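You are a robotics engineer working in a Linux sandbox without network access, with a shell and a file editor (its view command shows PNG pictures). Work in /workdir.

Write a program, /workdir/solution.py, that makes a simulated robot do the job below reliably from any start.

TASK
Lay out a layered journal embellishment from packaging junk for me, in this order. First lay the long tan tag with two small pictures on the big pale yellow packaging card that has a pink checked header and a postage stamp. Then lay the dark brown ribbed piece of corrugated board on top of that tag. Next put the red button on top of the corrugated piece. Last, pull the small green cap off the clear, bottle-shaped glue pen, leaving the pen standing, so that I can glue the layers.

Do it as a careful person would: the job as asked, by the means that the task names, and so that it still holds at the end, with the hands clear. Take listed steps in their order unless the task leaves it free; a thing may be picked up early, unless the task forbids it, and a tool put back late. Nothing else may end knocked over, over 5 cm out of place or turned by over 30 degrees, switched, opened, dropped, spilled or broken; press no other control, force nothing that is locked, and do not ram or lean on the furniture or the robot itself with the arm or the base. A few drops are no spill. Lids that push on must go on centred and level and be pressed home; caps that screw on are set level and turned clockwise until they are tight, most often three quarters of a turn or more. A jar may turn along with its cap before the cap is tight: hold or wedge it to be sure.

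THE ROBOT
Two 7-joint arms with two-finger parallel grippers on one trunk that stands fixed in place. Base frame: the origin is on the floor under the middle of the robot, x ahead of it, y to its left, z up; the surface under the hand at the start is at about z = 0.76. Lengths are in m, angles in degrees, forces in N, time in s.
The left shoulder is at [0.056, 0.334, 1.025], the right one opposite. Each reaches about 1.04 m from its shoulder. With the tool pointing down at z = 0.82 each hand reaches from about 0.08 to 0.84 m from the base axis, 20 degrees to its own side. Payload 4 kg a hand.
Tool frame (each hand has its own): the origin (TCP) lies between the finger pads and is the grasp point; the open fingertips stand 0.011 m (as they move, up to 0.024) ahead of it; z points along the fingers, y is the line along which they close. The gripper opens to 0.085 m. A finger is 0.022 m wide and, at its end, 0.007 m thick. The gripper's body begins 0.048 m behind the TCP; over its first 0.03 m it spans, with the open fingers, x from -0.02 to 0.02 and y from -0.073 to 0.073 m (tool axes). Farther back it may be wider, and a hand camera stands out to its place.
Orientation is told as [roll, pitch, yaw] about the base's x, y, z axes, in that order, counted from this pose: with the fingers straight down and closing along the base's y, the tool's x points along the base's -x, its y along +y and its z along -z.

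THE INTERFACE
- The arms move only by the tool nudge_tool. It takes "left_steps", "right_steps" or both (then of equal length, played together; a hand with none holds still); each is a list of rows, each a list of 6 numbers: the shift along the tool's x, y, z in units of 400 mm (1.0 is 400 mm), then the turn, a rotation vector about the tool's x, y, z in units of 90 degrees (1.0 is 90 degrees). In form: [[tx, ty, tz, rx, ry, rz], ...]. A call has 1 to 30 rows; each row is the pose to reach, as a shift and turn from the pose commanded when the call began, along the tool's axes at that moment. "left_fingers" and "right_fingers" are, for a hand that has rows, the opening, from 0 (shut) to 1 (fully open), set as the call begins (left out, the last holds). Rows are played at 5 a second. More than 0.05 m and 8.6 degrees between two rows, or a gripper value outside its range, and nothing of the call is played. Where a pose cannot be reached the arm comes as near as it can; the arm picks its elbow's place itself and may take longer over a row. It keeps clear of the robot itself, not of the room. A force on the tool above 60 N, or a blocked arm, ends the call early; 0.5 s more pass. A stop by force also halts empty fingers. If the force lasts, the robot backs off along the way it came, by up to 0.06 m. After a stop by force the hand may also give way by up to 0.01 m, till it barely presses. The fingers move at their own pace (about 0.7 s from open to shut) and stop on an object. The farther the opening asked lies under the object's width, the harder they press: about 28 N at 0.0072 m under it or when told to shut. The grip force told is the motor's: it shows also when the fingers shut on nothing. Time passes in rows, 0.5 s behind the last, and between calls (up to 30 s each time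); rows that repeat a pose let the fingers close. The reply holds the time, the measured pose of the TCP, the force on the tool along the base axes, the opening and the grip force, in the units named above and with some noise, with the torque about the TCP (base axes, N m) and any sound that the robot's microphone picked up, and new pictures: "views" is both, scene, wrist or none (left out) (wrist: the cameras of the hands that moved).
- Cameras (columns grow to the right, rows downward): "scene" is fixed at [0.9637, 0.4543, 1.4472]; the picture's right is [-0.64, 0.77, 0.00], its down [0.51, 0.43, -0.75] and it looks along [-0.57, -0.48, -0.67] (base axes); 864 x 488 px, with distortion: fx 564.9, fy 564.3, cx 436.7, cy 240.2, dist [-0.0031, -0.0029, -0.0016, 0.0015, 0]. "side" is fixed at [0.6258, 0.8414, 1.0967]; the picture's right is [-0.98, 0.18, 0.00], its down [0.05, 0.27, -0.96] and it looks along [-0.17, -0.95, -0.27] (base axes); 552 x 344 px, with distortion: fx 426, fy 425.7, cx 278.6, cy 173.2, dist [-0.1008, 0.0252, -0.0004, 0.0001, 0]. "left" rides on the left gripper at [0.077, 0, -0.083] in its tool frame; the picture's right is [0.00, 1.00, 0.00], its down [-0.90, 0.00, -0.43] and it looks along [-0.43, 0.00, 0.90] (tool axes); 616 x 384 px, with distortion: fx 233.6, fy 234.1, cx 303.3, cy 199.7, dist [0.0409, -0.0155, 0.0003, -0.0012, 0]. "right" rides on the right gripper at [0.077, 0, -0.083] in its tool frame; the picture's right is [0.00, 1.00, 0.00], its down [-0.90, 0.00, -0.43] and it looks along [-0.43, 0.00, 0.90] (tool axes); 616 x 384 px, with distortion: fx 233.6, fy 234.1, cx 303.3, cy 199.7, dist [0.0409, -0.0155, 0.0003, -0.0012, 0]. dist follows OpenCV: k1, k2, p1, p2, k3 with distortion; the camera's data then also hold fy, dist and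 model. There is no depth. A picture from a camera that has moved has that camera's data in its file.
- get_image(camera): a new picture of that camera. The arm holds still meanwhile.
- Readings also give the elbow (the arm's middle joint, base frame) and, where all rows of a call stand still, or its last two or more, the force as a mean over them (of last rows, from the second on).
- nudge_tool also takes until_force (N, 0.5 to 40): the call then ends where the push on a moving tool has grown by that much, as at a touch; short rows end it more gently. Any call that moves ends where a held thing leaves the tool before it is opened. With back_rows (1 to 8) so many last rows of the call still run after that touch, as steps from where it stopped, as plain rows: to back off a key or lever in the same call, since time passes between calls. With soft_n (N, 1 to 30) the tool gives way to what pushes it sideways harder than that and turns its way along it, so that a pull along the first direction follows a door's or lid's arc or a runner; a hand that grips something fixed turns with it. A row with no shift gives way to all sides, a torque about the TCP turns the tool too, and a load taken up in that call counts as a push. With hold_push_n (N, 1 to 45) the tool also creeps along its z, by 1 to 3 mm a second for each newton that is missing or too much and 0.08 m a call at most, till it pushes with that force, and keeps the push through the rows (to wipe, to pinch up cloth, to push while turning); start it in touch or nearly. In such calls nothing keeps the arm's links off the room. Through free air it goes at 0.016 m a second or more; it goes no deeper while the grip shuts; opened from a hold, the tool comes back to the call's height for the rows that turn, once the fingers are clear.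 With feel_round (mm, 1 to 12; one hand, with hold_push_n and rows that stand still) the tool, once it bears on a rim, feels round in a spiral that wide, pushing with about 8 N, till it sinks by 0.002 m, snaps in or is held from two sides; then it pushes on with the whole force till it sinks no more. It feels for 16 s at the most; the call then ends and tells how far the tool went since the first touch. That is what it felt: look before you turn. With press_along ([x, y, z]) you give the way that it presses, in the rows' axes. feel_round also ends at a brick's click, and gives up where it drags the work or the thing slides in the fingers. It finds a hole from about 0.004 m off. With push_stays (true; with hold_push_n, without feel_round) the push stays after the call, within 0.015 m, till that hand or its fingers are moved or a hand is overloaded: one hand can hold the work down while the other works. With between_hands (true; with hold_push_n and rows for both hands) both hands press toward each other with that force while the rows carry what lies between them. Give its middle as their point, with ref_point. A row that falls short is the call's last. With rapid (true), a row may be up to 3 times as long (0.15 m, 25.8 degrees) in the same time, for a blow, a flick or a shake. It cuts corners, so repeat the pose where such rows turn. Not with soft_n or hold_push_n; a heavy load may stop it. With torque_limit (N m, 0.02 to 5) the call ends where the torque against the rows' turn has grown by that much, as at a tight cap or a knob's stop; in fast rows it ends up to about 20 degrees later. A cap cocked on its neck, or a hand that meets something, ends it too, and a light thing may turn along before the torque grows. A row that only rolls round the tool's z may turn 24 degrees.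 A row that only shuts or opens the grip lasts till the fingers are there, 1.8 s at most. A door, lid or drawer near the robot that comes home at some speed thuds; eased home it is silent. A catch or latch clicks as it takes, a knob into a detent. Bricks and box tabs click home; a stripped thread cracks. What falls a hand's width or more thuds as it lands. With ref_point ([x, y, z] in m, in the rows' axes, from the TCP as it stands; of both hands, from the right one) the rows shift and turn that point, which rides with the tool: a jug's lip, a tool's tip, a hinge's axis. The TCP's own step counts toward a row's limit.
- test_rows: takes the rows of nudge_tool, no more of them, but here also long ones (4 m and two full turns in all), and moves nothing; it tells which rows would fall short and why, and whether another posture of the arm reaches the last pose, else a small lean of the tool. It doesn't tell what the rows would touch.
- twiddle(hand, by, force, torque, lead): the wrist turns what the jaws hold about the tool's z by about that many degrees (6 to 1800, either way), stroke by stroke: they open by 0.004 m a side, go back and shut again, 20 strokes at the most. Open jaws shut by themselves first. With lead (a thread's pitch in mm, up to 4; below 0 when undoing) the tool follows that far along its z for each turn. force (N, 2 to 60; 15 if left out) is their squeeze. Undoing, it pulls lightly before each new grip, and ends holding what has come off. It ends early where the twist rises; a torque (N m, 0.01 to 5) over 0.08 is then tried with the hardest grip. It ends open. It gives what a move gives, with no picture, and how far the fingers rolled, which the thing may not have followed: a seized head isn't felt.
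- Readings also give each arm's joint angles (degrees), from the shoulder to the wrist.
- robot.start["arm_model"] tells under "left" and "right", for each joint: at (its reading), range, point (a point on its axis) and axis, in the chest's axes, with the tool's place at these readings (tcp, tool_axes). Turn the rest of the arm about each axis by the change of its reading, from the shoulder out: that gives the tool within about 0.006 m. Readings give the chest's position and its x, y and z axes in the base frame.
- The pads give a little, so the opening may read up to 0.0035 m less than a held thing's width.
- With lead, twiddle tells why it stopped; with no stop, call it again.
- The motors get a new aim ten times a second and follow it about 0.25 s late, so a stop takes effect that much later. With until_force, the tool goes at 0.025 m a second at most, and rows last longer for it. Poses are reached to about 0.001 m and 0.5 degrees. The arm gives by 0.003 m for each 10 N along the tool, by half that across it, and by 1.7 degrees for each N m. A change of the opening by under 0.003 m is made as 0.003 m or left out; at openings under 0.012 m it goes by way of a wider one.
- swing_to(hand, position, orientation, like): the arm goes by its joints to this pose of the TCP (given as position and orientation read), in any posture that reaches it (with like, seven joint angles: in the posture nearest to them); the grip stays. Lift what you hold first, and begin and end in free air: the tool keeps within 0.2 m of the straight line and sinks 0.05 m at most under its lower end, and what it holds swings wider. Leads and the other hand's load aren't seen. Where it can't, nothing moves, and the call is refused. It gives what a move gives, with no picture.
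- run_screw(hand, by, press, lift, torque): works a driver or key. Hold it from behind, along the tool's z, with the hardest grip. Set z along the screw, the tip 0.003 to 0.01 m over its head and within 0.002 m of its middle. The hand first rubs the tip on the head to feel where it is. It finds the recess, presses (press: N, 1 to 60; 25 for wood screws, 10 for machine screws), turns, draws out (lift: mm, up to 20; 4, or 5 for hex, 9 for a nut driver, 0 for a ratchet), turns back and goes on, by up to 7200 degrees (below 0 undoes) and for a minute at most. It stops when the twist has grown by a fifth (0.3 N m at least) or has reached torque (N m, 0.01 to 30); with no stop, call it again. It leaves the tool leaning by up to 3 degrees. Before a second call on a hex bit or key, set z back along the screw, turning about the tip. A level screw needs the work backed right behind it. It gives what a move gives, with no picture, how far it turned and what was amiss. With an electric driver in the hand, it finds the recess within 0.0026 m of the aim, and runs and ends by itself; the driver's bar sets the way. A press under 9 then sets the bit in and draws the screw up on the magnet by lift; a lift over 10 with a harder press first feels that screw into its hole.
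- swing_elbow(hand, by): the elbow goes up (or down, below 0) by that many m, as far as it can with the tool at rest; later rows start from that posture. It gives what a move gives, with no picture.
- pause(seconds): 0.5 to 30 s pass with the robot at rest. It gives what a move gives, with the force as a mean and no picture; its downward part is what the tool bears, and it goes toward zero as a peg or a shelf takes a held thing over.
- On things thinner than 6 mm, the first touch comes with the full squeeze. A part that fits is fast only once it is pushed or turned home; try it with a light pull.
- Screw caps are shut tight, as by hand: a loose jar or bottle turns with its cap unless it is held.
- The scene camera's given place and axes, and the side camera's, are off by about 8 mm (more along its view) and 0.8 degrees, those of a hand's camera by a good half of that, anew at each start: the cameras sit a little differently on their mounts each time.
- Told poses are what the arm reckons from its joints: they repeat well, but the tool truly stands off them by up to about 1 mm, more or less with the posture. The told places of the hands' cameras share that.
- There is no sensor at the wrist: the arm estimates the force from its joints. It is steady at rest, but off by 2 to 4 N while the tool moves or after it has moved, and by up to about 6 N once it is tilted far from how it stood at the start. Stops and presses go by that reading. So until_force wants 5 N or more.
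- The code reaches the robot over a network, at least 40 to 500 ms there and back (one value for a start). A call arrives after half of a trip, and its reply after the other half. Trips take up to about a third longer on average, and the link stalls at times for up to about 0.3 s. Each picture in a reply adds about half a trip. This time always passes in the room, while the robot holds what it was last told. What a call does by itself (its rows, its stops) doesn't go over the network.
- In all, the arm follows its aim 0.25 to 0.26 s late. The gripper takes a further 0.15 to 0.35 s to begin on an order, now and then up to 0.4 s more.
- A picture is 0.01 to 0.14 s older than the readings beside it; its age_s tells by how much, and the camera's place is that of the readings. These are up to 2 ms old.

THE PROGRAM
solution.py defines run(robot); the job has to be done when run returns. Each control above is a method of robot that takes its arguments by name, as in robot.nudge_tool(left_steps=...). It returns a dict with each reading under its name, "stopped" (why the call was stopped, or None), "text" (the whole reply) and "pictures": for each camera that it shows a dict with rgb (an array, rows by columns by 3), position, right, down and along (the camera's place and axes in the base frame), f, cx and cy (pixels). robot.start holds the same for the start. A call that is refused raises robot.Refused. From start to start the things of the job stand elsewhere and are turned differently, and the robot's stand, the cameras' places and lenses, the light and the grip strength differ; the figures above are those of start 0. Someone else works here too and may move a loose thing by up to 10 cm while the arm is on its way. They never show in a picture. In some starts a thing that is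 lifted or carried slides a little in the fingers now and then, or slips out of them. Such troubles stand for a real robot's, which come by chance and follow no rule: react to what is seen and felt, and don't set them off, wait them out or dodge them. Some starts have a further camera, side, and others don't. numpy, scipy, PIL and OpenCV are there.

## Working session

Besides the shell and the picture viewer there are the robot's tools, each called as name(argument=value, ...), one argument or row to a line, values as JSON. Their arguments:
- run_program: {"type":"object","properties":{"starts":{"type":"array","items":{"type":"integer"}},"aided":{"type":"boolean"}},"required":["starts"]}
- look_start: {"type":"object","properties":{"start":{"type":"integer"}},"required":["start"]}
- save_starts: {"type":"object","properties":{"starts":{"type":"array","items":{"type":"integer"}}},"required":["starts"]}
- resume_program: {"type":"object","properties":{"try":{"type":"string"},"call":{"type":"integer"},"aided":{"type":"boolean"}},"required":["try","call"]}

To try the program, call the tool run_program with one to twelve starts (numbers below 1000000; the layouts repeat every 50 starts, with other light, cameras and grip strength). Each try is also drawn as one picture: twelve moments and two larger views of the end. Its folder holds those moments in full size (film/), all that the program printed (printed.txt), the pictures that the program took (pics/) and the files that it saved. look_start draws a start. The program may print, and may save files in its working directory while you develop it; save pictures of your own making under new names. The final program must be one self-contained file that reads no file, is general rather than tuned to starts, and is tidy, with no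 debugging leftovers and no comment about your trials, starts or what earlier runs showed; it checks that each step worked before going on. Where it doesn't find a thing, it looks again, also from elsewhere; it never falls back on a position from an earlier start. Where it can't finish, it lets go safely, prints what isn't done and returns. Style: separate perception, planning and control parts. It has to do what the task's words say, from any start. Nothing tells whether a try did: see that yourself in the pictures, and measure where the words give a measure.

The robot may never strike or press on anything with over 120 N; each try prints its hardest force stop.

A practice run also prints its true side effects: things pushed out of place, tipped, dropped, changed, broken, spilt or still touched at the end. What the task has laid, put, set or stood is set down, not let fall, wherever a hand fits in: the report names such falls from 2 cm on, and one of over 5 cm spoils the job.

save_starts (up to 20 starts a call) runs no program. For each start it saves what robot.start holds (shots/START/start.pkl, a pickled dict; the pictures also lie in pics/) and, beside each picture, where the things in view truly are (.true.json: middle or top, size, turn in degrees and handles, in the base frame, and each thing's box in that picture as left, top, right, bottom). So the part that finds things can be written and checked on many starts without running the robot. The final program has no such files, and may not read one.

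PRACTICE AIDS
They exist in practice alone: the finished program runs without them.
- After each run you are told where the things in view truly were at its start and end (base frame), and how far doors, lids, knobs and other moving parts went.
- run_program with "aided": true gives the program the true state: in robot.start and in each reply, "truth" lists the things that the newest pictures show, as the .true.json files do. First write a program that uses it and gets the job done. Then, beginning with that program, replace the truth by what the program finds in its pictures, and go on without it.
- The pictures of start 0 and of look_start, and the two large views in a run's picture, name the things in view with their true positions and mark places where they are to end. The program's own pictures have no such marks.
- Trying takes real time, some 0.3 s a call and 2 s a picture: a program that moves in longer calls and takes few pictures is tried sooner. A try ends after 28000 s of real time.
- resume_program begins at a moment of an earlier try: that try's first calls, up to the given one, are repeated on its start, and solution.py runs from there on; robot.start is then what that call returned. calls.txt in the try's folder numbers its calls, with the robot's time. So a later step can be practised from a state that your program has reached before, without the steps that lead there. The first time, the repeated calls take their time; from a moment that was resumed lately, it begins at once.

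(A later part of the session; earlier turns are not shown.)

```bash
cd /workdir && cat src/c_things.py
```

```text
# ======================================================================================================================
# Perception: things
# ======================================================================================================================

def ramp(value, low, high):
    """-1 at `low`, rising to 1 at `high`."""
    return np.clip(2 * (value - low) / (high - low) - 1, -1, 1)


def is_red(red, yellow, dark):
    return np.minimum.reduce([ramp(red, 0.2, 0.42), ramp(yellow, -0.1, 0.0), ramp(dark, 1.9, 1.5)])


def is_brown(red, yellow, dark):
    return np.minimum.reduce([ramp(dark, 0.42, 0.62), ramp(yellow, 0.04, 0.14), ramp(red, 0.32, 0.22)])


def is_tan(red, yellow, dark):
    """Dark cells count neither way, since the piece and the button may lie on the tag."""
    tan = np.minimum.reduce([ramp(red + yellow + 0.3 * dark, 0.21, 0.35), ramp(red, 0.24, 0.17), ramp(red, -0.05, 0.02)])
    return tan * (1 - ramp(dark, 0.5, 0.7)) / 2


def is_yellow(red, yellow, dark):
    """Warmer cells count neither way, since the other layers may lie on the card."""
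    pale = np.minimum(ramp(yellow, 0.05, 0.14), ramp(red, -0.12, -0.06))
    return pale * (1 - ramp(red + 0.3 * dark, 0.05, 0.12)) / 2


def box(x_from, x_to, y_from, y_to):
    return np.array([(x_from, y_from), (x_to, y_from), (x_to, y_to), (x_from, y_to)])


# A flat thing: its outline about its middle (anticlockwise), the patches in it that have other colours, its thickness,
# the test for its colour, how much its face must show that colour and its surroundings must not, and its possible turns.
Shape = namedtuple("Shape", "name outline patches thickness colour least_shown least_contrast turns")

TAG_HALF_LENGTH, TAG_HALF_WIDTH = 0.071, 0.0312
CARD_HALF_LENGTH, CARD_HALF_WIDTH = 0.095, 0.0625  # of the yellow part
TAG = Shape("tag", box(-TAG_HALF_LENGTH, TAG_HALF_LENGTH, -TAG_HALF_WIDTH, TAG_HALF_WIDTH),
            [box(-0.02, 0.016, -0.023, 0.012), box(0.026, 0.07, -0.023, 0.012), box(0.036, 0.07, 0.012, 0.029)],
            0.001, is_tan, 0.35, 0.45, range(0, 360, 6))
CARD = Shape("card", box(-CARD_HALF_LENGTH, CARD_HALF_LENGTH, -CARD_HALF_WIDTH, CARD_HALF_WIDTH), [],
             0.002, is_yellow, 0.4, 0.45, range(-90, 90, 4))
PIECE = Shape("corrugated piece", np.array([(-0.041, -0.0237), (0.0495, -0.009), (0.052, 0.0088), (-0.034, 0.0228)]), [],
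              0.0025, is_brown, 0.6, 0.6, range(0, 360, 8))
BUTTON = Shape("red button", 0.008 * np.array([heading(angle)[:2] for angle in range(0, 360, 30)]), [],
               0.0025, is_red, 0.7, 0.75, [0])
CAP_HEIGHT = 0.11  # of the cap's middle over the pen's foot


class Place(namedtuple("Place", "centre angle")):
    """Where a flat thing lies: its middle, at the height of what bears it, and the direction of its x axis."""

    def carry(self, points):
        """Points of the thing's own frame in the base frame."""
        return self.centre + points[..., :1] * heading(self.angle) + points[..., 1:2] * heading(self.angle + 90)

    def local(self, point):
        return np.array([(point - self.centre) @ heading(self.angle + turn) for turn in (0, 90)])


def stencils(shape, angle, cell):
    """Masks of the thing's plain face, of its patches and of a band round it, as they lie in a plan."""
    band = int(round(0.01 / cell))
    radius = int(np.linalg.norm(shape.outline, axis=1).max() / cell) + band + 2

    def drawn(polygons):
        mask = np.zeros((2 * radius + 1,) * 2, np.uint8)
        for polygon in polygons:
            corners = Place(np.zeros(3), angle).carry(polygon)[:, 1::-1] / cell + radius
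            cv2.fillPoly(mask, [np.int32(np.round(corners * 16))], 1, shift=4)
        return mask

    whole, patches = drawn([shape.outline]), drawn(shape.patches)
    gap = cv2.distanceTransform(1 - whole, cv2.DIST_L2, 3)
    return np.float32(cv2.erode(whole, None) > patches), np.float32(patches), np.float32((gap > 0.002 / cell - 0.1) & (gap <= band))


def match_shape(plan, shape, edge, least_seen):
    """The place in the plan that agrees best with the thing's form and colour, and how well; or None."""
    usable = plan.seen & (plan.points[..., 0] > edge + 0.001)
    fit, seen = np.float32(shape.colour(*plan.colour) * usable), np.float32(usable)
    best, cell, angle = 0.0, None, None
    for turn in shape.turns:
        face, patches, band = stencils(shape, turn, plan.cell)
        weights = face / face.sum() - 0.7 * band / band.sum() - 0.2 * patches / max(patches.sum(), 1)
        scores = cv2.filter2D(fit, -1, weights, borderType=cv2.BORDER_CONSTANT)
        scores -= 0.35 * cv2.filter2D(seen, -1, np.abs(weights), borderType=cv2.BORDER_CONSTANT)
        _, score, _, peak = cv2.minMaxLoc(scores)
        if score > best:
            best, cell, angle = score, peak, turn
    if cell is None:
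        return None
    face, _, band = stencils(shape, angle, plan.cell)
    size = len(face)
    fit, seen, on_table = (np.pad(layer, size // 2)[cell[1]:cell[1] + size, cell[0]:cell[0] + size]
                           for layer in (fit, seen, np.float32(plan.points[..., 0] > edge)))
    face_seen, band_seen = np.sum(face * seen), np.sum(band * seen)
    if face_seen < max(least_seen * np.sum(face * on_table), 0.3 * face.sum()):
        return None
    if band_seen < 0.8 * least_seen * np.sum(band * on_table) or np.sum(band * fit) > -shape.least_contrast * band_seen:
        return None
    agreeing, against = np.sum(face * np.maximum(fit, 0)), np.sum(face * np.maximum(-fit, 0))
    if agreeing < shape.least_shown * face_seen or against > 0.2 * agreeing:
        return None
    return best, Place(at_height(plan.places(cell), plan.z - shape.thickness), float(angle))


def fit_outline(view, shape, place, edge):
    """Moves a rough place till the thing's outline lies on the edges that the view shows."""
    plan = Plan(view, place.centre, np.linalg.norm(shape.outline, axis=1).max() + 0.02, place.centre[2] + shape.thickness)
    ends = np.roll(shape.outline, -1, axis=0)
    spots, normals = [], []
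    for start, end in zip(shape.outline, ends):
        length = np.linalg.norm(end - start)
        count = int(np.ceil(length / 0.004))
        spots += [start + (end - start) * (k + 0.5) / count for k in range(count)]
        normals += [np.array([end[1] - start[1], start[0] - end[0]]) / length] * count
    spots, normals = np.array(spots), np.array(normals)
    ink = tones(cv2.GaussianBlur(plan.rgb.astype(np.float32), (0, 0), 0.8)) @ (1, 1, -1)
    usable = plan.seen & (plan.points[..., 0] > edge + 0.001)
    levers = np.c_[normals, spots[:, 0] * normals[:, 1] - spots[:, 1] * normals[:, 0]]
    for span in (0.006, 0.004, 0.003):
        offsets = np.arange(-span, span + 1e-6, 0.00025)
        probes = place.carry(spots[:, None] + offsets[:, None] * normals[:, None])
        drop = -np.gradient(plan.sample(ink, probes), axis=1) * 4
        drop *= plan.sample(usable, probes).min(axis=1, keepdims=True) > 0.99
        peak = drop.max(axis=1, keepdims=True)
        crest = np.maximum(drop - 0.7 * peak, 0) + 1e-9
        shifts = crest @ offsets / crest.sum(axis=1)
        trust = np.clip(peak[:, 0] / 0.04, 0, 1) ** 2
        step = np.zeros(3)
        for _ in range(6):
            weights = trust / (1 + ((levers @ step - shifts) / 0.001) ** 2)
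            step = np.linalg.solve(levers.T * weights @ levers + np.diag([0.1, 0.1, 1e-4]), levers.T @ (weights * shifts))
        place = Place(place.carry(step[:2]), place.angle + np.degrees(step[2]))
    return place


def find_flat(views, shape, edge, near=None, reach=0.27, least_seen=0.85):
    """Where the thing lies within `reach` of a point, or else of the cameras; None if no view shows enough of it."""
    size = np.linalg.norm(shape.outline, axis=1).max()
    cell = float(np.interp(size, [0.01, 0.05, 0.11], [0.0013, 0.002, 0.004]))
    matches = []
    for view in views:
        centre = at_height(view.position, TABLE) if near is None else near
        plan = Plan(view, centre, reach + size + 0.01, centre[2] + shape.thickness, cell)
        matches += [(*match, view) for match in [match_shape(plan, shape, edge, least_seen)] if match]
    if not matches:
        return None
    _, rough, view = max(matches, key=lambda match: match[0])
    return fit_outline(view, shape, rough, edge)


def find_table_edge(views):
    """The x of the table's near edge, which runs along y: there the pale top ends and the floor shows."""
    steps = 0
    for view in views:
        plan = Plan(view, (0.35, view.position[1]), np.array([0.2, 0.3]))
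        red, yellow, dark = plan.colour
        bare = np.minimum(ramp(np.abs(red) + np.abs(yellow), 0.3, 0.06), ramp(dark, 0.9, 0.2))
        steps = steps + np.sum((bare[3:] - bare[:-3]) * (plan.seen[3:] & plan.seen[:-3]), axis=1)
    if steps.max() < 150:
        return None
    return float(plan.origin[0] + plan.cell * (1.5 + np.average(np.arange(len(steps)),
                                                                 weights=np.maximum(steps - 0.7 * steps.max(), 0))))


class TableMap:
    """Which parts of the table have been seen bare."""
    CENTRE, REACH, CELL = np.array([0.55, 0.0]), np.array([0.4, 0.7]), 0.002

    def __init__(self, edge):
        self.edge, self.origin = edge, self.CENTRE - self.REACH
        self.bare = np.zeros(np.int32(np.round(2 * self.REACH / self.CELL)) + 1, bool)

    def update(self, view):
        plan = Plan(view, self.CENTRE, self.REACH, cell=self.CELL)
        red, yellow, dark = (cv2.medianBlur(layer.astype(np.float32), 3) for layer in plan.colour)
        steep = np.linalg.norm(plan.points - view.position, axis=2) < 2 * (view.position[2] - TABLE)
        fresh = plan.seen & steep
        self.bare[fresh] = ((np.abs(red) < 0.1) & (np.abs(yellow) < 0.1) & (dark < 0.4))[fresh]

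    def clearance(self, without=()):
        """A function that gives the distance from points to the nearest thing, leaving out these (shape, place) pairs."""
        free = np.uint8(self.bare)
        for shape, place in without:
            corners = np.int32(np.round((place.carry(shape.outline)[:, 1::-1] - self.origin[::-1]) / self.CELL))
            cv2.fillPoly(free, [corners], 1)
            cv2.polylines(free, [corners], True, 1, 6)
        rim = int((self.edge + 0.004 - self.origin[0]) / self.CELL)
        free[:rim] = 1
        gaps = cv2.distanceTransform(free, cv2.DIST_L2, 5) * self.CELL

        def gap_at(points):
            cells = np.int32((points[..., :2] - self.origin) / self.CELL + 0.5)
            return gaps[np.clip(cells[..., 0], 0, gaps.shape[0] - 1), np.clip(cells[..., 1], 0, gaps.shape[1] - 1)]

        return gap_at


def green_spots(view):
    """The bright green patches in a view, each as its ray and its apparent width in radians."""
    red, yellow, light = np.moveaxis(tones(cv2.GaussianBlur(view.rgb, (0, 0), 0.7)) - view.table_tone, -1, 0)
    green = np.uint8((red < -0.38) & (yellow > 0.06) & (light > -1.1)) & view.unhidden
    _, labels, stats, middles = cv2.connectedComponentsWithStats(cv2.morphologyEx(green, cv2.MORPH_CLOSE, None))
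    spots = []
    for label, (stat, middle) in enumerate(zip(stats, middles)):
        if label and stat[cv2.CC_STAT_AREA] >= 25 and np.percentile(light[labels == label], 75) > -0.75:
            ray = view.rays(middle)[0]
            spots.append((ray, np.sqrt(stat[cv2.CC_STAT_AREA] * (ray @ view.axes[:, 2]) ** 3) / view.matrix[0, 0]))
    return spots


def find_cap(views):
    """The middle of the green cap on the standing pen, from the two views that fix it best; or None."""
    best, cap = 0.0, None
    sights = [(view.position, *spot) for view in views for spot in green_spots(view)]
    for pair in combinations(sights, 2):
        spread = np.linalg.norm(np.cross(pair[0][1], pair[1][1]))
        if spread < 0.18 or np.linalg.norm(pair[0][0] - pair[1][0]) < 0.04:
            continue
        across = [np.eye(3) - np.outer(ray, ray) for _, ray, _ in pair]
        point = np.linalg.solve(sum(across), sum(m @ origin for m, (origin, _, _) in zip(across, pair)))
        miss = np.linalg.norm(across[0] @ (point - pair[0][0]))
        sized = all(0.009 < width * (point - origin) @ ray < 0.021 for origin, ray, width in pair)
        if sized and miss < 0.004 and abs(point[2] - TABLE - CAP_HEIGHT) < 0.015 and spread / (miss + 0.002) > best:
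            best, cap = spread / (miss + 0.002), point
    return cap


def shows_green_at(view, point):
    offset = point - view.position
    return any(np.linalg.norm(np.cross(ray, offset)) < 0.008 for ray, _ in green_spots(view))


def likeness(first, second, foot, top):
    """How alike two views from about one place show an upright thing between these points, from -1 to 1."""
    across = heading(bearing(foot - first.position) + 90) * np.linspace(-0.022, 0.022, 44)[:, None]
    points = np.linspace(foot, top, 100)[:, None] + across
    a, b = (cv2.remap(view.rgb, view.pixels(points).astype(np.float32), None, cv2.INTER_AREA) for view in (first, second))
    return float(cv2.matchTemplate(b, a[4:-4, 6:-6], cv2.TM_CCOEFF_NORMED).max())
```

```bash
cd /workdir && cat src/d_planning.py src/e_control.py
```

```text
# ======================================================================================================================
# Planning
# ======================================================================================================================

SIGN = {"left": 1, "right": -1}
WRIST_LENGTH, LONGEST_REACH, SHORTEST_REACH = 0.31, 0.72, 0.27  # the reaches are from shoulder to wrist
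WIDEST_TURN = 150  # of the hand about the vertical, either way from the middle of the last joint's range


def shoulder(side):
    return np.array([0.056, 0.334 * SIGN[side], 1.025])


def in_reach(side, pose):
    wrist = pose.position - WRIST_LENGTH * tool_axes(pose.angles)[:, 2]
    return SHORTEST_REACH < np.linalg.norm(wrist - shoulder(side)) < LONGEST_REACH


def easiest_yaw(side, points):
    """The yaw at which the last joint is in the middle of its range: the camera is on the far side of the hand."""
    away = np.asarray(points)[..., :2] - shoulder(side)[:2]
    return np.degrees(np.arctan2(away[..., 1], away[..., 0])) + 180 * SIGN[side]


def downward_pose(side, target, yaw, tool_point):
    """The pose that puts a point of the tool frame on the target, leaning outward only as far as the reach demands."""
    easiest = easiest_yaw(side, target)
    yaw = np.clip(wrap(yaw, easiest), easiest - WIDEST_TURN, easiest + WIDEST_TURN)
    for lean in range(0, 32):
        angles = np.array([*(lean * heading(easiest - yaw)[1::-1] * (-1, 1)), yaw])
        pose = Pose(target - tool_axes(angles) @ tool_point, angles)
        if in_reach(side, pose):
            return pose
    raise Trouble(f"the {side} hand cannot reach {np.round(target, 2)}")


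def tips_pose(side, target, yaw, opening):
    return downward_pose(side, target, yaw, UP * tip_length(opening))


def look_pose(side, target, yaw, height):
    """Has the target in the part of the picture that the fingers leave free, from a camera that high over it."""
    return downward_pose(side, at_height(target, TABLE), yaw, CAMERA_ON_TOOL + height * np.array([-0.14, 0, 1]))


def reaches_upright(side, points):
    distance = np.linalg.norm(np.asarray(points)[..., :2] - shoulder(side)[:2], axis=-1)
    return (distance > SHORTEST_REACH + 0.01) & (distance < LONGEST_REACH - 0.01)


def nearest_side(point):
    return "left" if point[1] > 0.05 else "right"


# ---- Sliding the tag: it is too thin to pinch off the table, so it is pushed till one end stands over the edge. ----

# Both fingers push against one side of the tag; `course` holds the tag's x, y and the direction of the push, step by step.
Stroke = namedtuple("Stroke", "side course lead opening")
# The side pushed, how far the fingers' middle is behind the tag's, their opening, the turn per metre and the most steps.
Push = namedtuple("Push", "quarter_turns lead opening bend steps")

PUSHES = [Push(turns, TAG_HALF_WIDTH + FINGER_WIDTH / 2, 0.066, bend, steps)
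          for turns in (1, 3) for bend, steps in ((0, 30), (-380, 30), (380, 30), (-750, 20), (750, 20))]
PUSHES += [Push(turns, TAG_HALF_LENGTH + FINGER_WIDTH / 2, 0.044, 0, 16) for turns in (0, 2)]
# The room kept round the tag, and how far in from the table's edge the fingers stay.
Care = namedtuple("Care", "margin outermost innermost")
CARES = [Care(0.018, 0.008, 0.255), Care(0.008, 0.0, 0.255), Care(0.008, -1.0, 1.0)]
PUSH_STEP, RUN_UP = 0.006, 0.006
GRIP_OFFSET, DEEPEST_GRIP, SHALLOWEST_GRIP = 0.012, 0.02, 0.014  # aside of the tag's axis, and in from its end


def level(angles):
    return np.stack([np.cos(np.radians(angles)), np.sin(np.radians(angles))], -1)


def overhang_depth(tag, edge):
    """How far the lower finger can go in under the tag's near end before it meets the table's edge."""
    angle = np.radians(wrap(tag.angle, 0, 180))
    beyond = edge - 0.002 - tag.centre[0] + (GRIP_OFFSET - FINGER_WIDTH / 2) * abs(np.sin(angle))
    return TAG_HALF_LENGTH + beyond / max(np.cos(angle), 0.1)


def ready_to_grip(tag, edge):
    """The right hand comes from beyond the edge and at a slant, which keeps its wrist clear of the trunk."""
    direction = wrap(tag.angle, 0, 180)
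    end = tag.centre - TAG_HALF_LENGTH * heading(direction)
    return -60 < direction < -41 and end[0] > 0.267 and -0.33 < tag.centre[1] < -0.11 \
        and overhang_depth(tag, edge) > SHALLOWEST_GRIP


def at_the_edge(states, edge):
    """The tag's places that a push aims for: well inside what is ready to grip, and safe from tipping over the edge."""
    inside, angle = states[..., 0] - edge, wrap(states[..., 2], 0, 180)
    return (np.abs(inside - 0.026) < 0.004) & (np.abs(angle + 49) < 3.5) & (np.abs(states[..., 1] + 0.22) < 0.085)


def courses(states, push):
    """Where the tag goes from each state (x, y, angle) under this push, step by step."""
    directions = states[:, 2:] + 90 * push.quarter_turns + push.bend * PUSH_STEP * np.arange(push.steps + 1)
    moves = np.cumsum(PUSH_STEP * level((directions[:, 1:] + directions[:, :-1]) / 2), axis=1)
    places = states[:, None, :2] + np.pad(moves, ((0, 0), (1, 0), (0, 0)))
    return np.concatenate([places, directions[..., None]], -1)


def tag_gap(course, push, gap_at):
    """The tag's distance from other things all along courses."""
    along, across = (level(course[..., 2] - 90 * push.quarter_turns + turn) for turn in (0, 90))
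    spots = [(x, y) for x in np.linspace(-1, 1, 7) for y in (-1, 1)] + [(x, y) for x in (-1, 1) for y in (-0.33, 0.33)]
    return np.minimum.reduce([gap_at(course[..., :2] + x * TAG_HALF_LENGTH * along + y * TAG_HALF_WIDTH * across)
                              for x, y in spots])


def possible_steps(course, push, edge, gap_at, care):
    """For each hand, a mask of the steps through which it can follow the courses."""
    ahead, aside = level(course[..., 2]), level(course[..., 2] + 90) * (push.opening + FINGER_THICKNESS) / 2
    hand, gap = course[..., :2] - push.lead * ahead, tag_gap(course, push, gap_at)
    free = gap > np.minimum(care.margin, gap[:, :1] - 0.002)
    free &= course[..., 0] > np.minimum(edge + 0.021, course[:, :1, 0] - 1e-4)
    for back in (0, RUN_UP + 0.008):
        fingers = np.array([hand + aside, hand - aside]) - back * ahead
        outer, inner = fingers[..., 0].min(axis=0) - edge, fingers[..., 0].max(axis=0) - edge
        free &= gap_at(fingers).min(axis=0) > care.margin / 2 + 0.008
        free &= (outer > care.outermost) & (inner > 0.004) & (inner < care.innermost)
    for side in ("right", "left"):
        easiest = easiest_yaw(side, hand)
        middle = course[:, push.steps // 3, 2:]
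        yaw = course[..., 2] - middle + wrap(middle, easiest[:, :1], 180)
        able = free & reaches_upright(side, hand) & (np.abs(yaw - easiest) < WIDEST_TURN)
        yield side, np.logical_and.accumulate(able & (SIGN[side] * hand[..., 1] > -0.16), axis=1)


def search_strokes(tag, edge, gap_at, care):
    """The first of the fewest strokes that bring the tag to the edge past the other things; or None."""
    states, costs, firsts = np.array([[*tag.centre[:2], tag.angle]]), np.zeros(1), None
    strokes, visited = [], np.zeros(0, int)
    for _ in range(5):
        reached = []
        for push in PUSHES:
            course = courses(states, push)
            taken = np.zeros(course.shape[:2], bool)
            taken[:, 0] = True
            for side, able in possible_steps(course, push, edge, gap_at, care):
                rows, steps = np.nonzero(able & ~taken)
                taken |= able
                first = len(strokes) + np.arange(len(steps)) if firsts is None else firsts[rows]
                if firsts is None:
                    strokes += [Stroke(side, course[0, :step + 1], push.lead, push.opening) for step in steps]
                cost = costs[rows] + 3 * push.lead + 0.2 * (side == "left") + steps * PUSH_STEP * (2 + abs(push.bend) / 300)
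                reached.append((course[rows, steps] - (0, 0, 90 * push.quarter_turns), cost, first))
        states, costs, firsts = (np.concatenate(part) for part in zip(*reached))
        done = at_the_edge(states, edge)
        if done.any():
            return strokes[firsts[done][np.argmin(costs[done])]]
        order = np.argsort(costs)
        order = order[states[order, 0] > min(edge + 0.035, tag.centre[0])]
        cells = (np.round(states[order] % (9, 9, 180) / (0.012, 0.02, 8)) @ (100000, 100, 1)).astype(int)
        cells, unique = np.unique(cells, return_index=True)
        keep = order[unique[~np.isin(cells, visited)]]
        states, costs, firsts, visited = states[keep], costs[keep], firsts[keep], np.union1d(visited, cells)
    return None


def plan_push(tag, edge, gap_at):
    """The next stroke on the tag's way to the edge, with as much room as there is to be had; or None."""
    strokes = (search_strokes(tag, edge, gap_at, care) for care in CARES)
    return next((stroke for stroke in strokes if stroke), None)


def stroke_poses(stroke, tag):
    """The hand's poses for a stroke, fitted to where the tag now is, with the fingertips at the table's height."""
    start = stroke.course[0]
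    turn = wrap(tag.angle - start[2], 0, 90)
    middles = Place(at_height(tag.centre, TABLE), turn).carry(stroke.course[:, :2] - start[:2])
    directions = stroke.course[:, 2] + turn
    hands = [middles[0] - (stroke.lead + RUN_UP) * heading(directions[0])]
    hands += [middle - stroke.lead * heading(direction) for middle, direction in zip(middles, directions)]
    halfway = directions[len(directions) // 2]
    yaws = np.r_[directions[0], directions] - halfway + wrap(halfway, easiest_yaw(stroke.side, hands[0]), 180)
    return [Pose(hand + UP * tip_length(stroke.opening), np.array([0, 0, yaw])) for hand, yaw in zip(hands, yaws)]


# ---- Holding the tag by its faces: the right hand points along it and a little down, one finger above the other. ----

TAG_SLOPE, RELEASE_SLOPE = 20, 40


def tag_grip_pose(end, direction, slope, depth):
    """The pose in which the fingers reach `depth` past the tag's near end, whose middle is at `end`."""
    angles = np.array([slope - 90, 0, direction + 90])
    along = tool_axes(angles)[:, 2]
    return Pose(end - GRIP_OFFSET * heading(direction + 90) + (depth - tip_length(0.002)) * along, angles)


def near_end(far_end, direction, rise):
    """The middle of the tag's near end when that is `rise` higher than the far one."""
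    return far_end - np.sqrt((2 * TAG_HALF_LENGTH) ** 2 - rise ** 2) * heading(direction) + rise * UP


def raised_tag_pose(far_end, direction, depth, slope=TAG_SLOPE):
    rise = 2 * TAG_HALF_LENGTH * np.sin(np.radians(slope))
    return tag_grip_pose(near_end(far_end, direction, rise), direction, TAG_SLOPE, depth)


def tag_lowering_poses(far_end, direction, depth, opening):
    """With the far end at rest, the lower finger brings the near end down as far as the hand fits under it."""
    highest = 2 * TAG_HALF_LENGTH * np.sin(np.radians(TAG_SLOPE)) - opening / 2
    lowest = 0.002 + FINGER_THICKNESS * np.cos(np.radians(RELEASE_SLOPE)) + depth * np.sin(np.radians(RELEASE_SLOPE))
    poses = []
    for slope, rise in np.linspace((TAG_SLOPE, highest), (RELEASE_SLOPE, lowest), 12):
        pose = tag_grip_pose(near_end(far_end, direction, rise), direction, slope, depth)
        poses.append(shifted(pose, np.cross(tool_axes(pose.angles)[:, 2], heading(direction + 90)) * opening / 2))
    return poses


def tag_landing(card):
    """Where the tag's far end goes on the card, short of the stamp, and the direction from which it is laid."""
    direction = np.clip(wrap(card.angle, 0, 180), -25, 30)
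    return card.centre + (TAG_HALF_LENGTH - 0.008) * heading(direction) + CARD.thickness * UP, direction


# ---- Pinching the piece and the button from above. ----

# The opening to come down with, the thing's width between the fingers, and the opening asked to hold it.
Pinch = namedtuple("Pinch", "opening width squeeze")
PINCHES = {PIECE.name: Pinch(0.052, 0.037, 0.033), BUTTON.name: Pinch(0.034, 0.016, 0.009)}


def pinch_yaw(side, shape, place, edge, gap_at):
    """The hand's yaw for a pinch: across the piece; round the button, where the fingers have most room."""
    easiest = easiest_yaw(side, place.centre)
    if shape is PIECE:
        return wrap(place.angle, easiest, 180)
    yaws = easiest + np.arange(-90, 91, 10)
    spread = (PINCHES[shape.name].opening + FINGER_THICKNESS) / 2
    spots = np.array([place.centre[:2] + x * level(yaws) + y * level(yaws + 90)
                      for x in (-0.01, 0, 0.01) for y in (-spread, spread)])
    room = np.minimum(gap_at(spots), 0.016 + spots[..., 0] - edge).min(axis=0)
    return yaws[np.argmax(np.minimum(room, 0.025) - 5e-5 * np.abs(yaws - easiest))]


def free_spot(edge, gap_at, near, room, sides):
    """The bare place on the table nearest to `near` that has this much room and that these hands reach."""
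    spots = np.stack(np.meshgrid(edge + np.arange(0.07, 0.25, 0.01), np.arange(-0.3, 0.4, 0.01)), -1).reshape(-1, 2)
    fit = np.logical_and.reduce([gap_at(spots) > room] + [reaches_upright(side, spots) for side in sides])
    if not fit.any():
        raise Trouble("the table has no free place")
    return at_height(spots[fit][np.argmin(np.linalg.norm(spots[fit] - near[:2], axis=1))], TABLE)


def lies_on(shape, place, support):
    """Whether a layer lies near enough to the middle of the one under it."""
    leeway = {TAG.name: (0.035, 0.025), PIECE.name: (0.025, 0.012), BUTTON.name: (0.015, 0.007)}[shape.name]
    return bool(np.all(np.abs(support.local(place.centre)) < leeway))


# ---- The pen: the left hand holds its body from the side and the right hand takes the cap from above the other side. ----

def slanted_pose(side, target, directions, slope, short):
    """Points at the target from the first of these directions that is in reach, camera up, stopping `short` of it."""
    for direction in directions:
        angles = np.array([0, 90 - slope, direction + 180 * SIGN[side]])
        pose = Pose(target - short * tool_axes(angles)[:, 2], angles)
        if in_reach(side, pose):
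            return pose
    raise Trouble(f"the {side} hand cannot reach the pen")


def pen_hold_pose(cap):
    return slanted_pose("left", cap - 0.047 * UP, (-60, -50, -40, -30), 20, 0.005)


def cap_grip_pose(cap):
    return slanted_pose("right", cap + 0.004 * UP, (55, 45, 35, 25), 45, 0.017)


def backed_off(pose, distance, rise=0.0):
    """The same pose, this far back along the tool and this much higher."""
    return shifted(pose, rise * UP - distance * tool_axes(pose.angles)[:, 2])


# ======================================================================================================================
# Control
# ======================================================================================================================

PARKING = {side: Pose(np.array([0.4, 0.44 * sign, 1.0]), np.array([0, 0, 120.0 * sign])) for side, sign in SIGN.items()}
PARKING_JOINTS = {side: [15 * sign, 20, 0, 95, 0, 65, 70] for side, sign in SIGN.items()}
SIDEWAYS, SIDEWAYS_JOINTS = Pose(np.array([0.33, -0.17, 0.93]), np.array([-70, 0, 45.0])), [70, 45, -17, 121, 55, 88, 95]


class Link:
    """The robot and its newest readings."""

    def __init__(self, robot):
        self.robot, self.readings = robot, robot.start

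    def call(self, control, **arguments):
        """Runs a control that moves; gives the reason why it stopped early, if it did."""
        try:
            self.readings = getattr(self.robot, control)(**arguments)
        except self.robot.Refused as refusal:
            raise Trouble(f"{control} was refused: {refusal}") from None
        return self.readings["stopped"]


def between(start, goal, step):
    """Poses from one to the other, near enough to each other to be played as rows."""
    shift, turn = goal.position - start.position, goal.angles - start.angles
    count = int(max(1, np.ceil(np.linalg.norm(shift) / step), np.ceil(np.abs(turn).sum() / 8)))
    return [Pose(start.position + shift * k / count, start.angles + turn * k / count) for k in range(1, count + 1)]


class Arm:
    """One arm with its gripper and camera."""

    def __init__(self, link, side):
        self.link, self.side = link, side
        self.mount = np.zeros(6)
        self.yaw_guide = 0.0  # near the true yaw, to tell in which turn the told one is meant

    def reading(self, name):
        return self.link.readings[f"{self.side}_{name}"]

    @property
    def pose(self):
        roll, pitch, yaw = self.reading("orientation")
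        return Pose(np.array(self.reading("position"), float), np.array([roll, pitch, wrap(yaw, self.yaw_guide)]))

    @property
    def opening(self):
        return float(self.reading("grip_width"))

    def holds(self, thinnest, thickest=FULL_OPENING):
        return thinnest < self.opening < thickest and self.reading("gripper_force") > 4

    def is_at(self, goal, within=0.004):
        turn = Rotation.from_matrix(tool_axes(self.pose.angles).T @ tool_axes(goal.angles))
        return np.linalg.norm(self.pose.position - goal.position) < within and turn.magnitude() < np.radians(2.5)

    def look(self):
        picture = self.link.robot.get_image(camera=self.side)["pictures"][self.side]
        return View(picture, self.pose, self.opening, self.mount)

    def play(self, poses, opening=None, **options):
        """Goes through the poses; gives the reason why it stopped early, if it did."""
        if opening is not None:
            options[f"{self.side}_fingers"] = min(opening / FULL_OPENING, 1.0)
        for first in range(0, len(poses), 20):
            start, part = self.pose, poses[first:first + 20]
            axes = tool_axes(start.angles)
            rows = [np.r_[axes.T @ (pose.position - start.position) / 0.4,
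                          Rotation.from_matrix(axes.T @ tool_axes(pose.angles)).as_rotvec(degrees=True) / 90].tolist()
                    for pose in part]
            self.yaw_guide = (start.angles[2] + part[-1].angles[2]) / 2
            stopped = self.link.call("nudge_tool", **{f"{self.side}_steps": rows}, **options)
            if stopped:
                return stopped
        return None

    def move(self, *goals, step=0.04, opening=None):
        """Goes through the goals in straight lines and makes sure that it has come to the last."""
        poses = [self.pose]
        for goal in goals:
            poses += between(poses[-1], goal, step)
        stopped = self.play(poses[1:], opening)
        if not stopped and not self.is_at(goals[-1]):
            stopped = self.play(between(self.pose, goals[-1], step))
        if stopped or not self.is_at(goals[-1]):
            raise Trouble(f"the {self.side} hand fell short: {stopped or 'out of reach'}")

    def travel(self, goal, opening=None):
        """Goes up, across and down."""
        start = self.pose
        top = max(start.position[2], goal.position[2])
        self.move(Pose(at_height(start.position, top), start.angles), Pose(at_height(goal.position, top), goal.angles),
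                  goal, opening=opening)

    def rise(self, distance, step=0.02):
        self.move(shifted(self.pose, distance * UP), step=step)

    def set_fingers(self, opening):
        self.play([self.pose] * 2, opening)

    def swing(self, goal, joints):
        """Goes through free air to the goal, in the posture nearest to these joint angles."""
        self.yaw_guide = goal.angles[2]
        orientation = [float(wrap(angle)) for angle in goal.angles]
        stopped = self.link.call("swing_to", hand=self.side, position=goal.position.tolist(), orientation=orientation, like=joints)
        if stopped or not self.is_at(goal, 0.01):
            raise Trouble(f"the {self.side} hand fell short: {stopped or 'out of reach'}")

    def park(self):
        """Takes the hand out of the way and the arm back to a posture with room in all its joints."""
        if self.is_at(PARKING[self.side], 0.01):
            return
        start = self.pose
        if start.position[2] < 0.97:
            inward = min(0.0, 0.5 - start.position[0]) * heading(0)
            top = shifted(start, max(0.0, 0.93 - start.position[2]) * UP)
            clear = Pose(at_height(start.position + inward, 0.97), start.angles)
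            self.play(between(start, top, 0.04) + between(top, clear, 0.04))
        self.swing(PARKING[self.side], PARKING_JOINTS[self.side])

    def touch_down(self, goal, slack=0.002):
        """Comes down gently till the hand bears on something at about the goal's height."""
        self.move(shifted(goal, 0.008 * UP), step=0.012)
        last = np.inf
        for _ in range(5):
            stopped = self.play(between(self.pose, shifted(goal, -(slack + 0.003) * UP), 0.002), until_force=5)
            if stopped and "force" not in stopped:
                raise Trouble(f"the {self.side} hand was stopped: {stopped}")
            above = self.pose.position[2] - goal.position[2]
            if above < slack or last - above < 0.0007:  # a stop higher up may be a false one: it counts once it repeats
                return above
            last = above
        return last
```

```bash
cd /workdir && cat src/f_job.py; cat dev/debug.py; cat dev/sum.sh dev/lg.sh
```

```text
# ======================================================================================================================
# The job
# ======================================================================================================================

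# Places over the table for the left hand's camera (x, y, yaw, height); the right hand's are their mirror images.
NEAR_LOOKOUTS = [(0.52, 0.25, 90, 0.32), (0.53, 0.06, 130, 0.24), (0.42, 0.16, 180, 0.31), (0.5, 0.14, 240, 0.17)]
FAR_LOOKOUTS = [(0.7, 0.14, 170, 0.31), (0.76, 0.02, 100, 0.33), (0.64, -0.02, 100, 0.33), (0.66, 0.3, 120, 0.33),
                (0.45, 0.4, 190, 0.3)]
HOVER, CARRY = 0.03, 0.018  # the fingertips' height over the table before they come down, and while they carry


class Job:
    def __init__(self, robot):
        self.link = Link(robot)
        self.arms = {side: Arm(self.link, side) for side in SIGN}
        self.left, self.right = self.arms["left"], self.arms["right"]
        self.edge = self.map = self.cap = self.standing_pen = None
        self.places = {}

    # ---- Looking ----

    def free_arm(self, side):
        """This side's arm, once the other is out of its way."""
        self.arms["left" if side == "right" else "right"].park()
        return self.arms[side]

    def views_from(self, side, lookouts):
        arm, sign = self.free_arm(side), SIGN[side]
        for x, y, yaw, height in lookouts:
            arm.travel(look_pose(side, (x, sign * y), sign * yaw, height), FULL_OPENING)
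            yield arm.look()

    def survey(self):
        """Finds how the hands' cameras sit, where the table ends and what lies on it."""
        views = []
        for side in ("right", "left"):
            arm, own = self.arms[side], []
            arm.park()
            for lookouts in (NEAR_LOOKOUTS, FAR_LOOKOUTS):
                own += self.views_from(side, lookouts)
                arm.mount, agreeing = fit_mount(own, (0.5, 0.15 * SIGN[side]))
                if agreeing > 80:
                    break
            views += [view.remounted(arm.mount) for view in own]
        self.edge = find_table_edge(views)
        if self.edge is None:
            raise Trouble("the table's edge was not found")
        views += self.views_from("left", FAR_LOOKOUTS[:3])
        self.map = TableMap(self.edge)
        for view in sorted(views, key=lambda view: -view.position[2]):
            self.map.update(view)
        for shape in (TAG, CARD, PIECE, BUTTON):
            self.places[shape.name] = find_flat(views, shape, self.edge)
        self.cap = find_cap(views)

    def glance(self, arm, shape, reach=0.04, least_seen=0.4):
        """Looks from where the arm is, near the thing's last known place; gives the new place or None."""
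        place = find_flat([arm.look()], shape, self.edge, self.places[shape.name].centre, reach, least_seen)
        if place:
            self.places[shape.name] = place
        return place

    def look_over(self, shape, side):
        """Looks at the thing's last known place from above; gives its new place or None."""
        known = self.places[shape.name]
        arm = self.free_arm(side or nearest_side(known.centre))
        for turn, height in ((0, 0.24), (50, 0.33), (-50, 0.33)):
            arm.travel(look_pose(arm.side, known.centre, easiest_yaw(arm.side, known.centre) + turn, height), FULL_OPENING)
            view = arm.look()
            self.map.update(view)
            place = find_flat([view], shape, self.edge, known.centre, 0.14, 0.75)
            if place:
                self.places[shape.name] = place
                return place
        return None

    def locate(self, shape, side=None):
        """Looks for the thing where it was last seen, and then all over the table."""
        place = self.places[shape.name] and self.look_over(shape, side)
        for lookouts, looker in product((NEAR_LOOKOUTS, FAR_LOOKOUTS), SIGN):
            if not place:
                self.places[shape.name] = find_flat(self.views_from(looker, lookouts), shape, self.edge)
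                place = self.places[shape.name] and self.look_over(shape, side)
        if not place:
            raise Trouble(f"the {shape.name} was not found")
        return place

    def gap_at(self, *shapes):
        return self.map.clearance([(shape, self.places[shape.name]) for shape in shapes])

    def hover(self, arm, shape, pose_for, opening):
        """Brings the fingers over the thing and looks once more, since it may have been moved meanwhile."""
        for _ in range(3):
            before = self.places[shape.name]
            arm.travel(shifted(pose_for(before), HOVER * UP), FULL_OPENING)
            place = self.glance(arm, shape)
            if not place:
                break
            if level_distance(place.centre, before.centre) < 0.008:
                arm.set_fingers(opening)
                return place
        raise Trouble(f"the {shape.name} is no longer where it was")

    # ---- The tag ----

    def push_tag(self, stroke):
        arm = self.free_arm(stroke.side)
        planned = self.places[TAG.name]
        tag = self.hover(arm, TAG, lambda place: stroke_poses(stroke, place)[0], stroke.opening)
        if level_distance(tag.centre, planned.centre) > 0.008 or abs(wrap(tag.angle - planned.angle, 0, 180)) > 6:
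            return
        poses = stroke_poses(stroke, tag)
        above = arm.touch_down(poses[0])
        if above > 0.003:
            raise Trouble("something is under the fingers")
        stopped = arm.play([shifted(pose, (above - 0.001) * UP) for pose in poses[1:]])
        end = stroke.course[-1]
        arm.move(shifted(arm.pose, 0.003 * UP - 0.002 * heading(end[2])), shifted(arm.pose, HOVER * UP), step=0.015)
        self.places[TAG.name] = Place(at_height(end, TABLE), tag.angle + end[2] - stroke.course[0, 2])
        if stopped:
            raise Trouble(f"the push was stopped: {stopped}")

    def bring_tag_to_edge(self):
        for _ in range(12):
            tag = self.locate(TAG)
            if ready_to_grip(tag, self.edge):
                return
            stroke = plan_push(tag, self.edge, self.gap_at(TAG))
            if stroke:
                self.push_tag(stroke)
            else:
                self.clear_the_way(tag)
        raise Trouble("the tag did not get to the table's edge")

    def clear_the_way(self, tag):
        """Takes the nearer of the other two layers away from the tag."""
        shapes = [shape for shape in (BUTTON, PIECE) if self.places[shape.name]]
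        distances = [level_distance(self.places[shape.name].centre, tag.centre) for shape in shapes]
        if min(distances, default=1) > 0.2:
            raise Trouble("no way was found to slide the tag")
        self.set_aside(shapes[int(np.argmin(distances))], np.array([self.edge + 0.12, max(0.1, tag.centre[1] + 0.25)]))

    def grip_tag(self):
        """Takes the overhanging end between the fingers and lifts the tag; gives how deep it is held."""
        arm, tag = self.free_arm("right"), self.places[TAG.name]
        direction, depth = wrap(tag.angle, 0, 180), min(DEEPEST_GRIP, overhang_depth(tag, self.edge))
        far_end = at_height(tag.centre, TABLE + TAG.thickness) + TAG_HALF_LENGTH * heading(direction)
        pose = raised_tag_pose(far_end, direction, depth, 0)
        beside = shifted(pose, 0.05 * heading(90))
        arm.park()
        arm.swing(SIDEWAYS, SIDEWAYS_JOINTS)
        arm.move(shifted(beside, 0.05 * UP), beside, step=0.025, opening=0.032)
        arm.move(pose, step=0.008)
        arm.set_fingers(0.016)
        arm.play([raised_tag_pose(far_end, direction, depth, slope) for slope in np.linspace(2, TAG_SLOPE, 10)])
        arm.set_fingers(0.0)
        if not arm.holds(0.0003, 0.005):
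            raise Trouble("the fingers shut on nothing")
        arm.rise(0.016, 0.005)
        return depth

    def lay_tag(self):
        card = self.locate(CARD, "left")
        if self.places[TAG.name] and lies_on(TAG, self.locate(TAG), card):
            return
        self.bring_tag_to_edge()
        depth = self.grip_tag()
        arm, watcher = self.right, self.left
        watcher.travel(look_pose("left", card.centre + (0.0, 0.07, 0), 180, 0.28), FULL_OPENING)
        for short in (0.17, 0.0):
            card = self.glance(watcher, CARD, 0.12) or card
            far_end, direction = tag_landing(card)
            self.places[TAG.name] = Place(far_end - TAG_HALF_LENGTH * heading(direction), direction)
            pose = raised_tag_pose(far_end, direction, depth)
            arm.move(shifted(pose, 0.016 * UP - short * heading(direction)), step=0.02)
        arm.move(shifted(pose, 0.002 * UP), step=0.004)
        arm.set_fingers(0.02)
        arm.play(tag_lowering_poses(far_end, direction, depth, 0.02))
        arm.move(shifted(arm.pose, -0.035 * heading(direction)), step=0.003)
        arm.move(shifted(arm.pose, 0.08 * UP - 0.05 * heading(direction)))
        tag = self.locate(TAG, "left")
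        if not lies_on(TAG, tag, self.glance(watcher, CARD) or card):
            raise Trouble("the tag did not end on the card")

    # ---- The piece and the button ----

    def pick(self, arm, shape):
        """Pinches the thing from above and lifts it a little."""
        pinch, gap_at = PINCHES[shape.name], self.gap_at(shape)

        def pose_for(place):
            yaw = pinch_yaw(arm.side, shape, place, self.edge, gap_at)
            return tips_pose(arm.side, place.centre, yaw, pinch.opening)

        pose = pose_for(self.hover(arm, shape, pose_for, pinch.opening))
        above = arm.touch_down(pose)
        if above > 0.004:
            raise Trouble("something is under the fingers")
        arm.move(shifted(pose, (above + tip_length(pinch.width) - tip_length(pinch.opening) - 0.0007) * UP))
        arm.set_fingers(pinch.squeeze)
        if not arm.holds(pinch.width - 0.004, pinch.width + 0.008):
            raise Trouble(f"the fingers did not get hold of the {shape.name}")
        arm.rise(CARRY, 0.006)

    def carry(self, arm, shape, goal):
        """Takes the held thing, low over the table, to above the goal."""
        try:
            arm.move(Pose(at_height(goal.position, TABLE + CARRY + tip_length(arm.opening)), goal.angles), step=0.025)
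        finally:
            self.places[shape.name] = Place(at_height(arm.pose.position, TABLE), 0.0)
        if not arm.holds(0.01):
            raise Trouble(f"the {shape.name} slipped out")

    def put(self, arm, shape, target, yaw):
        goal = tips_pose(arm.side, target, yaw, arm.opening)
        self.carry(arm, shape, goal)
        arm.touch_down(goal, slack=0.003)
        arm.rise(0.0007)
        arm.set_fingers(PINCHES[shape.name].width + 0.011)
        arm.rise(HOVER, 0.008)
        self.places[shape.name] = Place(target, 0.0)

    def set_aside(self, shape, near):
        place = self.locate(shape)
        sides = [side for side in ("right", "left") if reaches_upright(side, place.centre)]
        arm = self.free_arm(nearest_side(place.centre) if len(sides) != 1 else sides[0])
        spot = free_spot(self.edge, self.gap_at(shape), near, 0.035 + np.abs(shape.outline).max(), SIGN)
        self.pick(arm, shape)
        self.put(arm, shape, spot, arm.pose.angles[2])
        self.locate(shape, arm.side)

    def stack(self, shape, support):
        """Lays the thing on the middle of the support, with the fingers closing across the support."""
        place = self.locate(shape)
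        if not reaches_upright("left", place.centre) or place.centre[1] < -0.16:
            self.set_aside(shape, np.array([self.edge + 0.15, 0.0]))
        base = self.locate(support, "left")
        if lies_on(shape, self.places[shape.name], base):
            return
        arm, yaw = self.left, wrap(base.angle, easiest_yaw("left", base.centre), 180)
        self.pick(arm, shape)
        if level_distance(arm.pose.position, base.centre) > 0.12:
            self.carry(arm, shape, tips_pose("left", base.centre + 0.16 * heading(yaw), yaw, arm.opening))
        self.put(arm, shape, base.centre + support.thickness * UP, yaw)
        if not lies_on(shape, self.locate(shape, "left"), self.locate(support, "left")):
            raise Trouble(f"the {shape.name} did not end on the middle of the {support.name}")

    # ---- The pen ----

    def locate_cap(self):
        views = []
        if self.cap is not None:
            lookouts = [(*(self.cap[:2] + offset), 100, 0.33) for offset in ((-0.19, -0.06), (-0.06, 0.02))]
            views += self.views_from("left", lookouts)
        for side in ("left", "right", None):
            self.cap = find_cap(views)
            if self.cap is not None:
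                return self.cap
            if side:
                views += self.views_from(side, FAR_LOOKOUTS[1:4] + NEAR_LOOKOUTS[:2])
        raise Trouble("the glue pen's cap was not found")

    def sight_cap(self):
        """Finds the cap anew from where the two hands are; gives the left hand's view."""
        view = self.left.look()
        cap = find_cap([view, self.right.look()])
        if cap is None or np.linalg.norm(cap - self.cap) > 0.015:
            raise Trouble("the glue pen is no longer where it was")
        self.cap = cap
        return view

    def hold_pen(self):
        """Takes the pen's body in the left hand, with the right one waiting near the cap."""
        holder, puller = self.left, self.right
        cap = self.locate_cap()
        self.free_arm("left").travel(backed_off(pen_hold_pose(cap), 0.08, 0.09), 0.062)
        holder.move(backed_off(pen_hold_pose(cap), 0.06), step=0.02)
        puller.travel(backed_off(cap_grip_pose(cap), 0.09), 0.04)
        self.standing_pen = self.sight_cap()
        hold = pen_hold_pose(self.cap)
        holder.move(backed_off(hold, 0.04), hold, step=0.008)
        puller.move(backed_off(cap_grip_pose(self.cap), 0.04), step=0.02)
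        self.sight_cap()
        holder.set_fingers(0.027)
        if not holder.holds(0.026, 0.04):
            raise Trouble("the fingers did not get hold of the pen")

    def pull_cap(self):
        self.hold_pen()
        self.sight_cap()
        puller = self.right
        puller.move(cap_grip_pose(self.cap), step=0.006)
        puller.set_fingers(0.004)
        if not puller.holds(0.008, 0.017):
            raise Trouble("the fingers did not get hold of the cap")
        grip = puller.pose
        puller.play([shifted(grip, rise * UP) for rise in (*np.arange(0.003, 0.02, 0.003), 0.026, 0.034)])
        if shows_green_at(self.left.look(), self.cap):
            raise Trouble("the cap stayed on the pen")

    def put_cap_down(self):
        """Stands the cap on a bare part of the table and lets go of the pen."""
        holder, puller = self.left, self.right
        if puller.holds(0.008):
            grip = puller.pose
            spot = free_spot(self.edge, self.gap_at(), self.cap, 0.04, ["right"])
            rest = shifted(cap_grip_pose(self.cap), spot + 0.008 * UP - self.cap)
            puller.move(shifted(grip, 0.07 * heading(grip.angles[2])), shifted(rest, 0.03 * UP), step=0.025)
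            puller.touch_down(rest, slack=0.004)
            puller.set_fingers(0.03)
        puller.move(backed_off(puller.pose, 0.04, 0.03), step=0.01, opening=0.03)
        if holder.holds(0.026):
            holder.set_fingers(0.062)
            holder.move(backed_off(holder.pose, 0.04), step=0.008)
            holder.move(self.standing_pen.hand, step=0.02)
            if likeness(self.standing_pen, holder.look(), self.cap - 0.085 * UP, self.cap - 0.015 * UP) < 0.5:
                print("The glue pen may not be standing as it did.")

    # ---- The whole ----

    def finish(self):
        """Makes sure that the layers still lie as they were laid, and takes the hands away."""
        card = self.locate(CARD, "left")
        tag, piece, button = (self.glance(self.left, shape) for shape in (TAG, PIECE, BUTTON))
        if not (tag and lies_on(TAG, tag, card)):
            self.lay_tag()
        if not (tag and piece and lies_on(PIECE, piece, tag)):
            self.stack(PIECE, TAG)
        if not (piece and button and lies_on(BUTTON, button, piece)):
            self.stack(BUTTON, PIECE)
        self.free_arm("left").park()

    def recover(self):
        """Sets down what the hands hold, lets go and takes them away."""
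        for arm in (self.right, self.left):
            if arm.holds(0.0003):
                low = Pose(at_height(arm.pose.position, TABLE + tip_length(arm.opening)), arm.pose.angles)
                arm.play(between(arm.pose, low, 0.003), until_force=5)
                arm.set_fingers(arm.opening + 0.015)
            arm.play(between(arm.pose, backed_off(arm.pose, 0.05), 0.01))
            arm.park()

    def attempt(self, step, *arguments, tries=5):
        for left_over in reversed(range(tries)):
            try:
                return step(*arguments)
            except Trouble as trouble:
                print(f"Trouble: {trouble}.")
                self.recover()
                if not left_over:
                    raise


def run(robot):
    job = Job(robot)
    steps = [("looking over the table", job.survey),
             ("laying the tag on the card", job.lay_tag),
             ("laying the corrugated piece on the tag", job.stack, PIECE, TAG),
             ("putting the red button on the piece", job.stack, BUTTON, PIECE),
             ("pulling the cap off the glue pen", job.pull_cap),
             ("setting the cap down", job.put_cap_down),
             ("checking the layers and clearing the hands", job.finish)]
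    try:
        while steps:
            job.attempt(*steps[0][1:])
            print(f"Done: {steps.pop(0)[0]}.")
    except Trouble as trouble:
        print(f"Stopped: {trouble}. Not done: {'; '.join(step[0] for step in steps)}.")


# ---- development tail ----
import pickle as _pk, inspect as _ins
_NAMES={'tag':'finished kraft tag','card':'cream hang card with a checked header','corrugated piece':'piece of inked corrugated board','red button':'red button','cap':'cap of the glue pen','pen':'glue pen'}
_T={}; _log=open('log.txt','w'); _views=[]; _n=[0]; _finds=[]
def _p(*a): print('%3d'%_n[0],*a,file=_log,flush=True)
def _true(shape):
    t=_T.get(_NAMES[shape.name])
    if t is None: return None
    c=np.array(t['centre']); a=t['yaw']
    if shape is TAG: return Place(Place(c,a).carry(np.array([-0.002,-0.0017])),a+0.5)
    if shape is PIECE: return Place(Place(c,a+78).carry(np.array([-0.0003,-0.0068])),a+78)
    if shape is CARD: return Place(Place(c,a+90).carry(np.array([-0.0095,0.001])),a+90)
    return Place(c,0)
def _note(r):
    _n[0]+=1
    for t in r.get('truth') or []:
        o=_T.get(t['name']); _T[t['name']]=t
        if o and 'yaw' in t and (np.linalg.norm(np.array(o['centre'])-t['centre'])>0.0025 or abs(o['tilt']-t['tilt'])>3): _p('      ~',t['name'][:14],t['centre'],t['yaw'],t['tilt'],t['foot_top_z'])
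        elif o: _T[t['name']]=dict(o) if 0 else t
_call=Link.call
def _c(self,control,**k):
    who=[f.function for f in _ins.stack(0)[1:6] if f.function not in('play',)]
    try: return _call(self,control,**k)
    finally:
        r=self.readings; h=k.get('hand') or ('left' if 'left_steps' in k else 'right')
        _n[0]+=1; _p('t%.0f'%r['time_s'],'<'.join(who[:3]),h[0],r[h+'_position'],[round(x) for x in r[h+'_orientation']],'Fz',r[h+'_wrist_force'][2],'w',r[h+'_grip_width'],r[h+'_gripper_force'],'q',[round(x) for x in r[h+'_joint angles']],(r['stopped'] or '')[:90]); _n[0]-=1; _note(r)
Link.call=_c
def _look(self):
    r=self.link.robot.get_image(camera=self.side); _note(r)
    v=View(r['pictures'][self.side],self.pose,self.opening,self.mount); v.n=_n[0]
    _views.append(dict(n=_n[0],side=self.side,pic={k:x for k,x in v.picture.items() if k!='rgb'},hand=tuple(v.hand),opening=v.opening,mount=self.mount.copy(),T=dict(_T))); _pk.dump(_views,open('views.pkl','wb'))
    return v
Arm.look=_look
_ff=find_flat
def find_flat(views,shape,edge,centre=None,reach=0.27,least=0.85):
    p=_ff(views,shape,edge,centre,reach,least); t=_true(shape)
    s='none' if p is None else '%s %.0f'%(np.round(p.centre,3).tolist(),p.angle)
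    if p and t: s+=' err %s %.1f'%(np.round(t.local(at_height(p.centre,t.centre[2]))*1000,1).tolist(),0 if shape is BUTTON else wrap(p.angle-t.angle,0,180))
    _p('   find',shape.name,reach,s)
    return p
_fc=find_cap
def find_cap(views):
    p=_fc(views); t=_T.get(_NAMES['cap']); _p('   find cap',p if p is None else np.round(p,4).tolist(),'err',t and p is not None and np.round((p-t['centre'])*1000,1).tolist()); return p
_fm=fit_mount
def fit_mount(v,c):
    m,n=_fm(v,c); _p('   mount',np.round(m[:3]*1000,1),np.round(m[3:],2),n); return m,n
_fe=find_table_edge
def find_table_edge(v):
    e=_fe(v); _p('   edge',e); return e
_pp=plan_push
def plan_push(*a):
    s=_pp(*a); _p('   plan',s and (s.side,s.opening,np.round(s.course[[0,-1]],3).tolist())); return s
_lk=likeness
def likeness(*a):
    x=_lk(*a); _p('   likeness',x); return x
_print=print
def print(*a,**k):
    if 'file' not in k: _print('%3d'%_n[0],'>>',*a,file=_log,flush=True)
    _print(*a,**k)
_run=run
def run(robot):
    _note(robot.start); _n[0]=0; _run(robot)
#!/bin/sh
# sum.sh NNN : short account of each start of a batch
for d in /workdir/runs/$1_start*; do echo "== $d"; grep -E ">> (Trou|Stop|The)|   find .* none|None|   plan|likeness" $d/log.txt | sed 's/ q \[[^]]*\]//' | cut -c1-130 | head -${2:-14}; done
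#!/bin/sh
# lg.sh run from to : compact log
awk -v a=${2:-0} -v b=${3:-9999} '$1>=a && $1<=b' /workdir/runs/$1*/log.txt | sed 's/ q \[[^]]*\]//; s/stopped in row [0-9]* ([a-z]* hand): //' | cut -c1-${4:-140}
```

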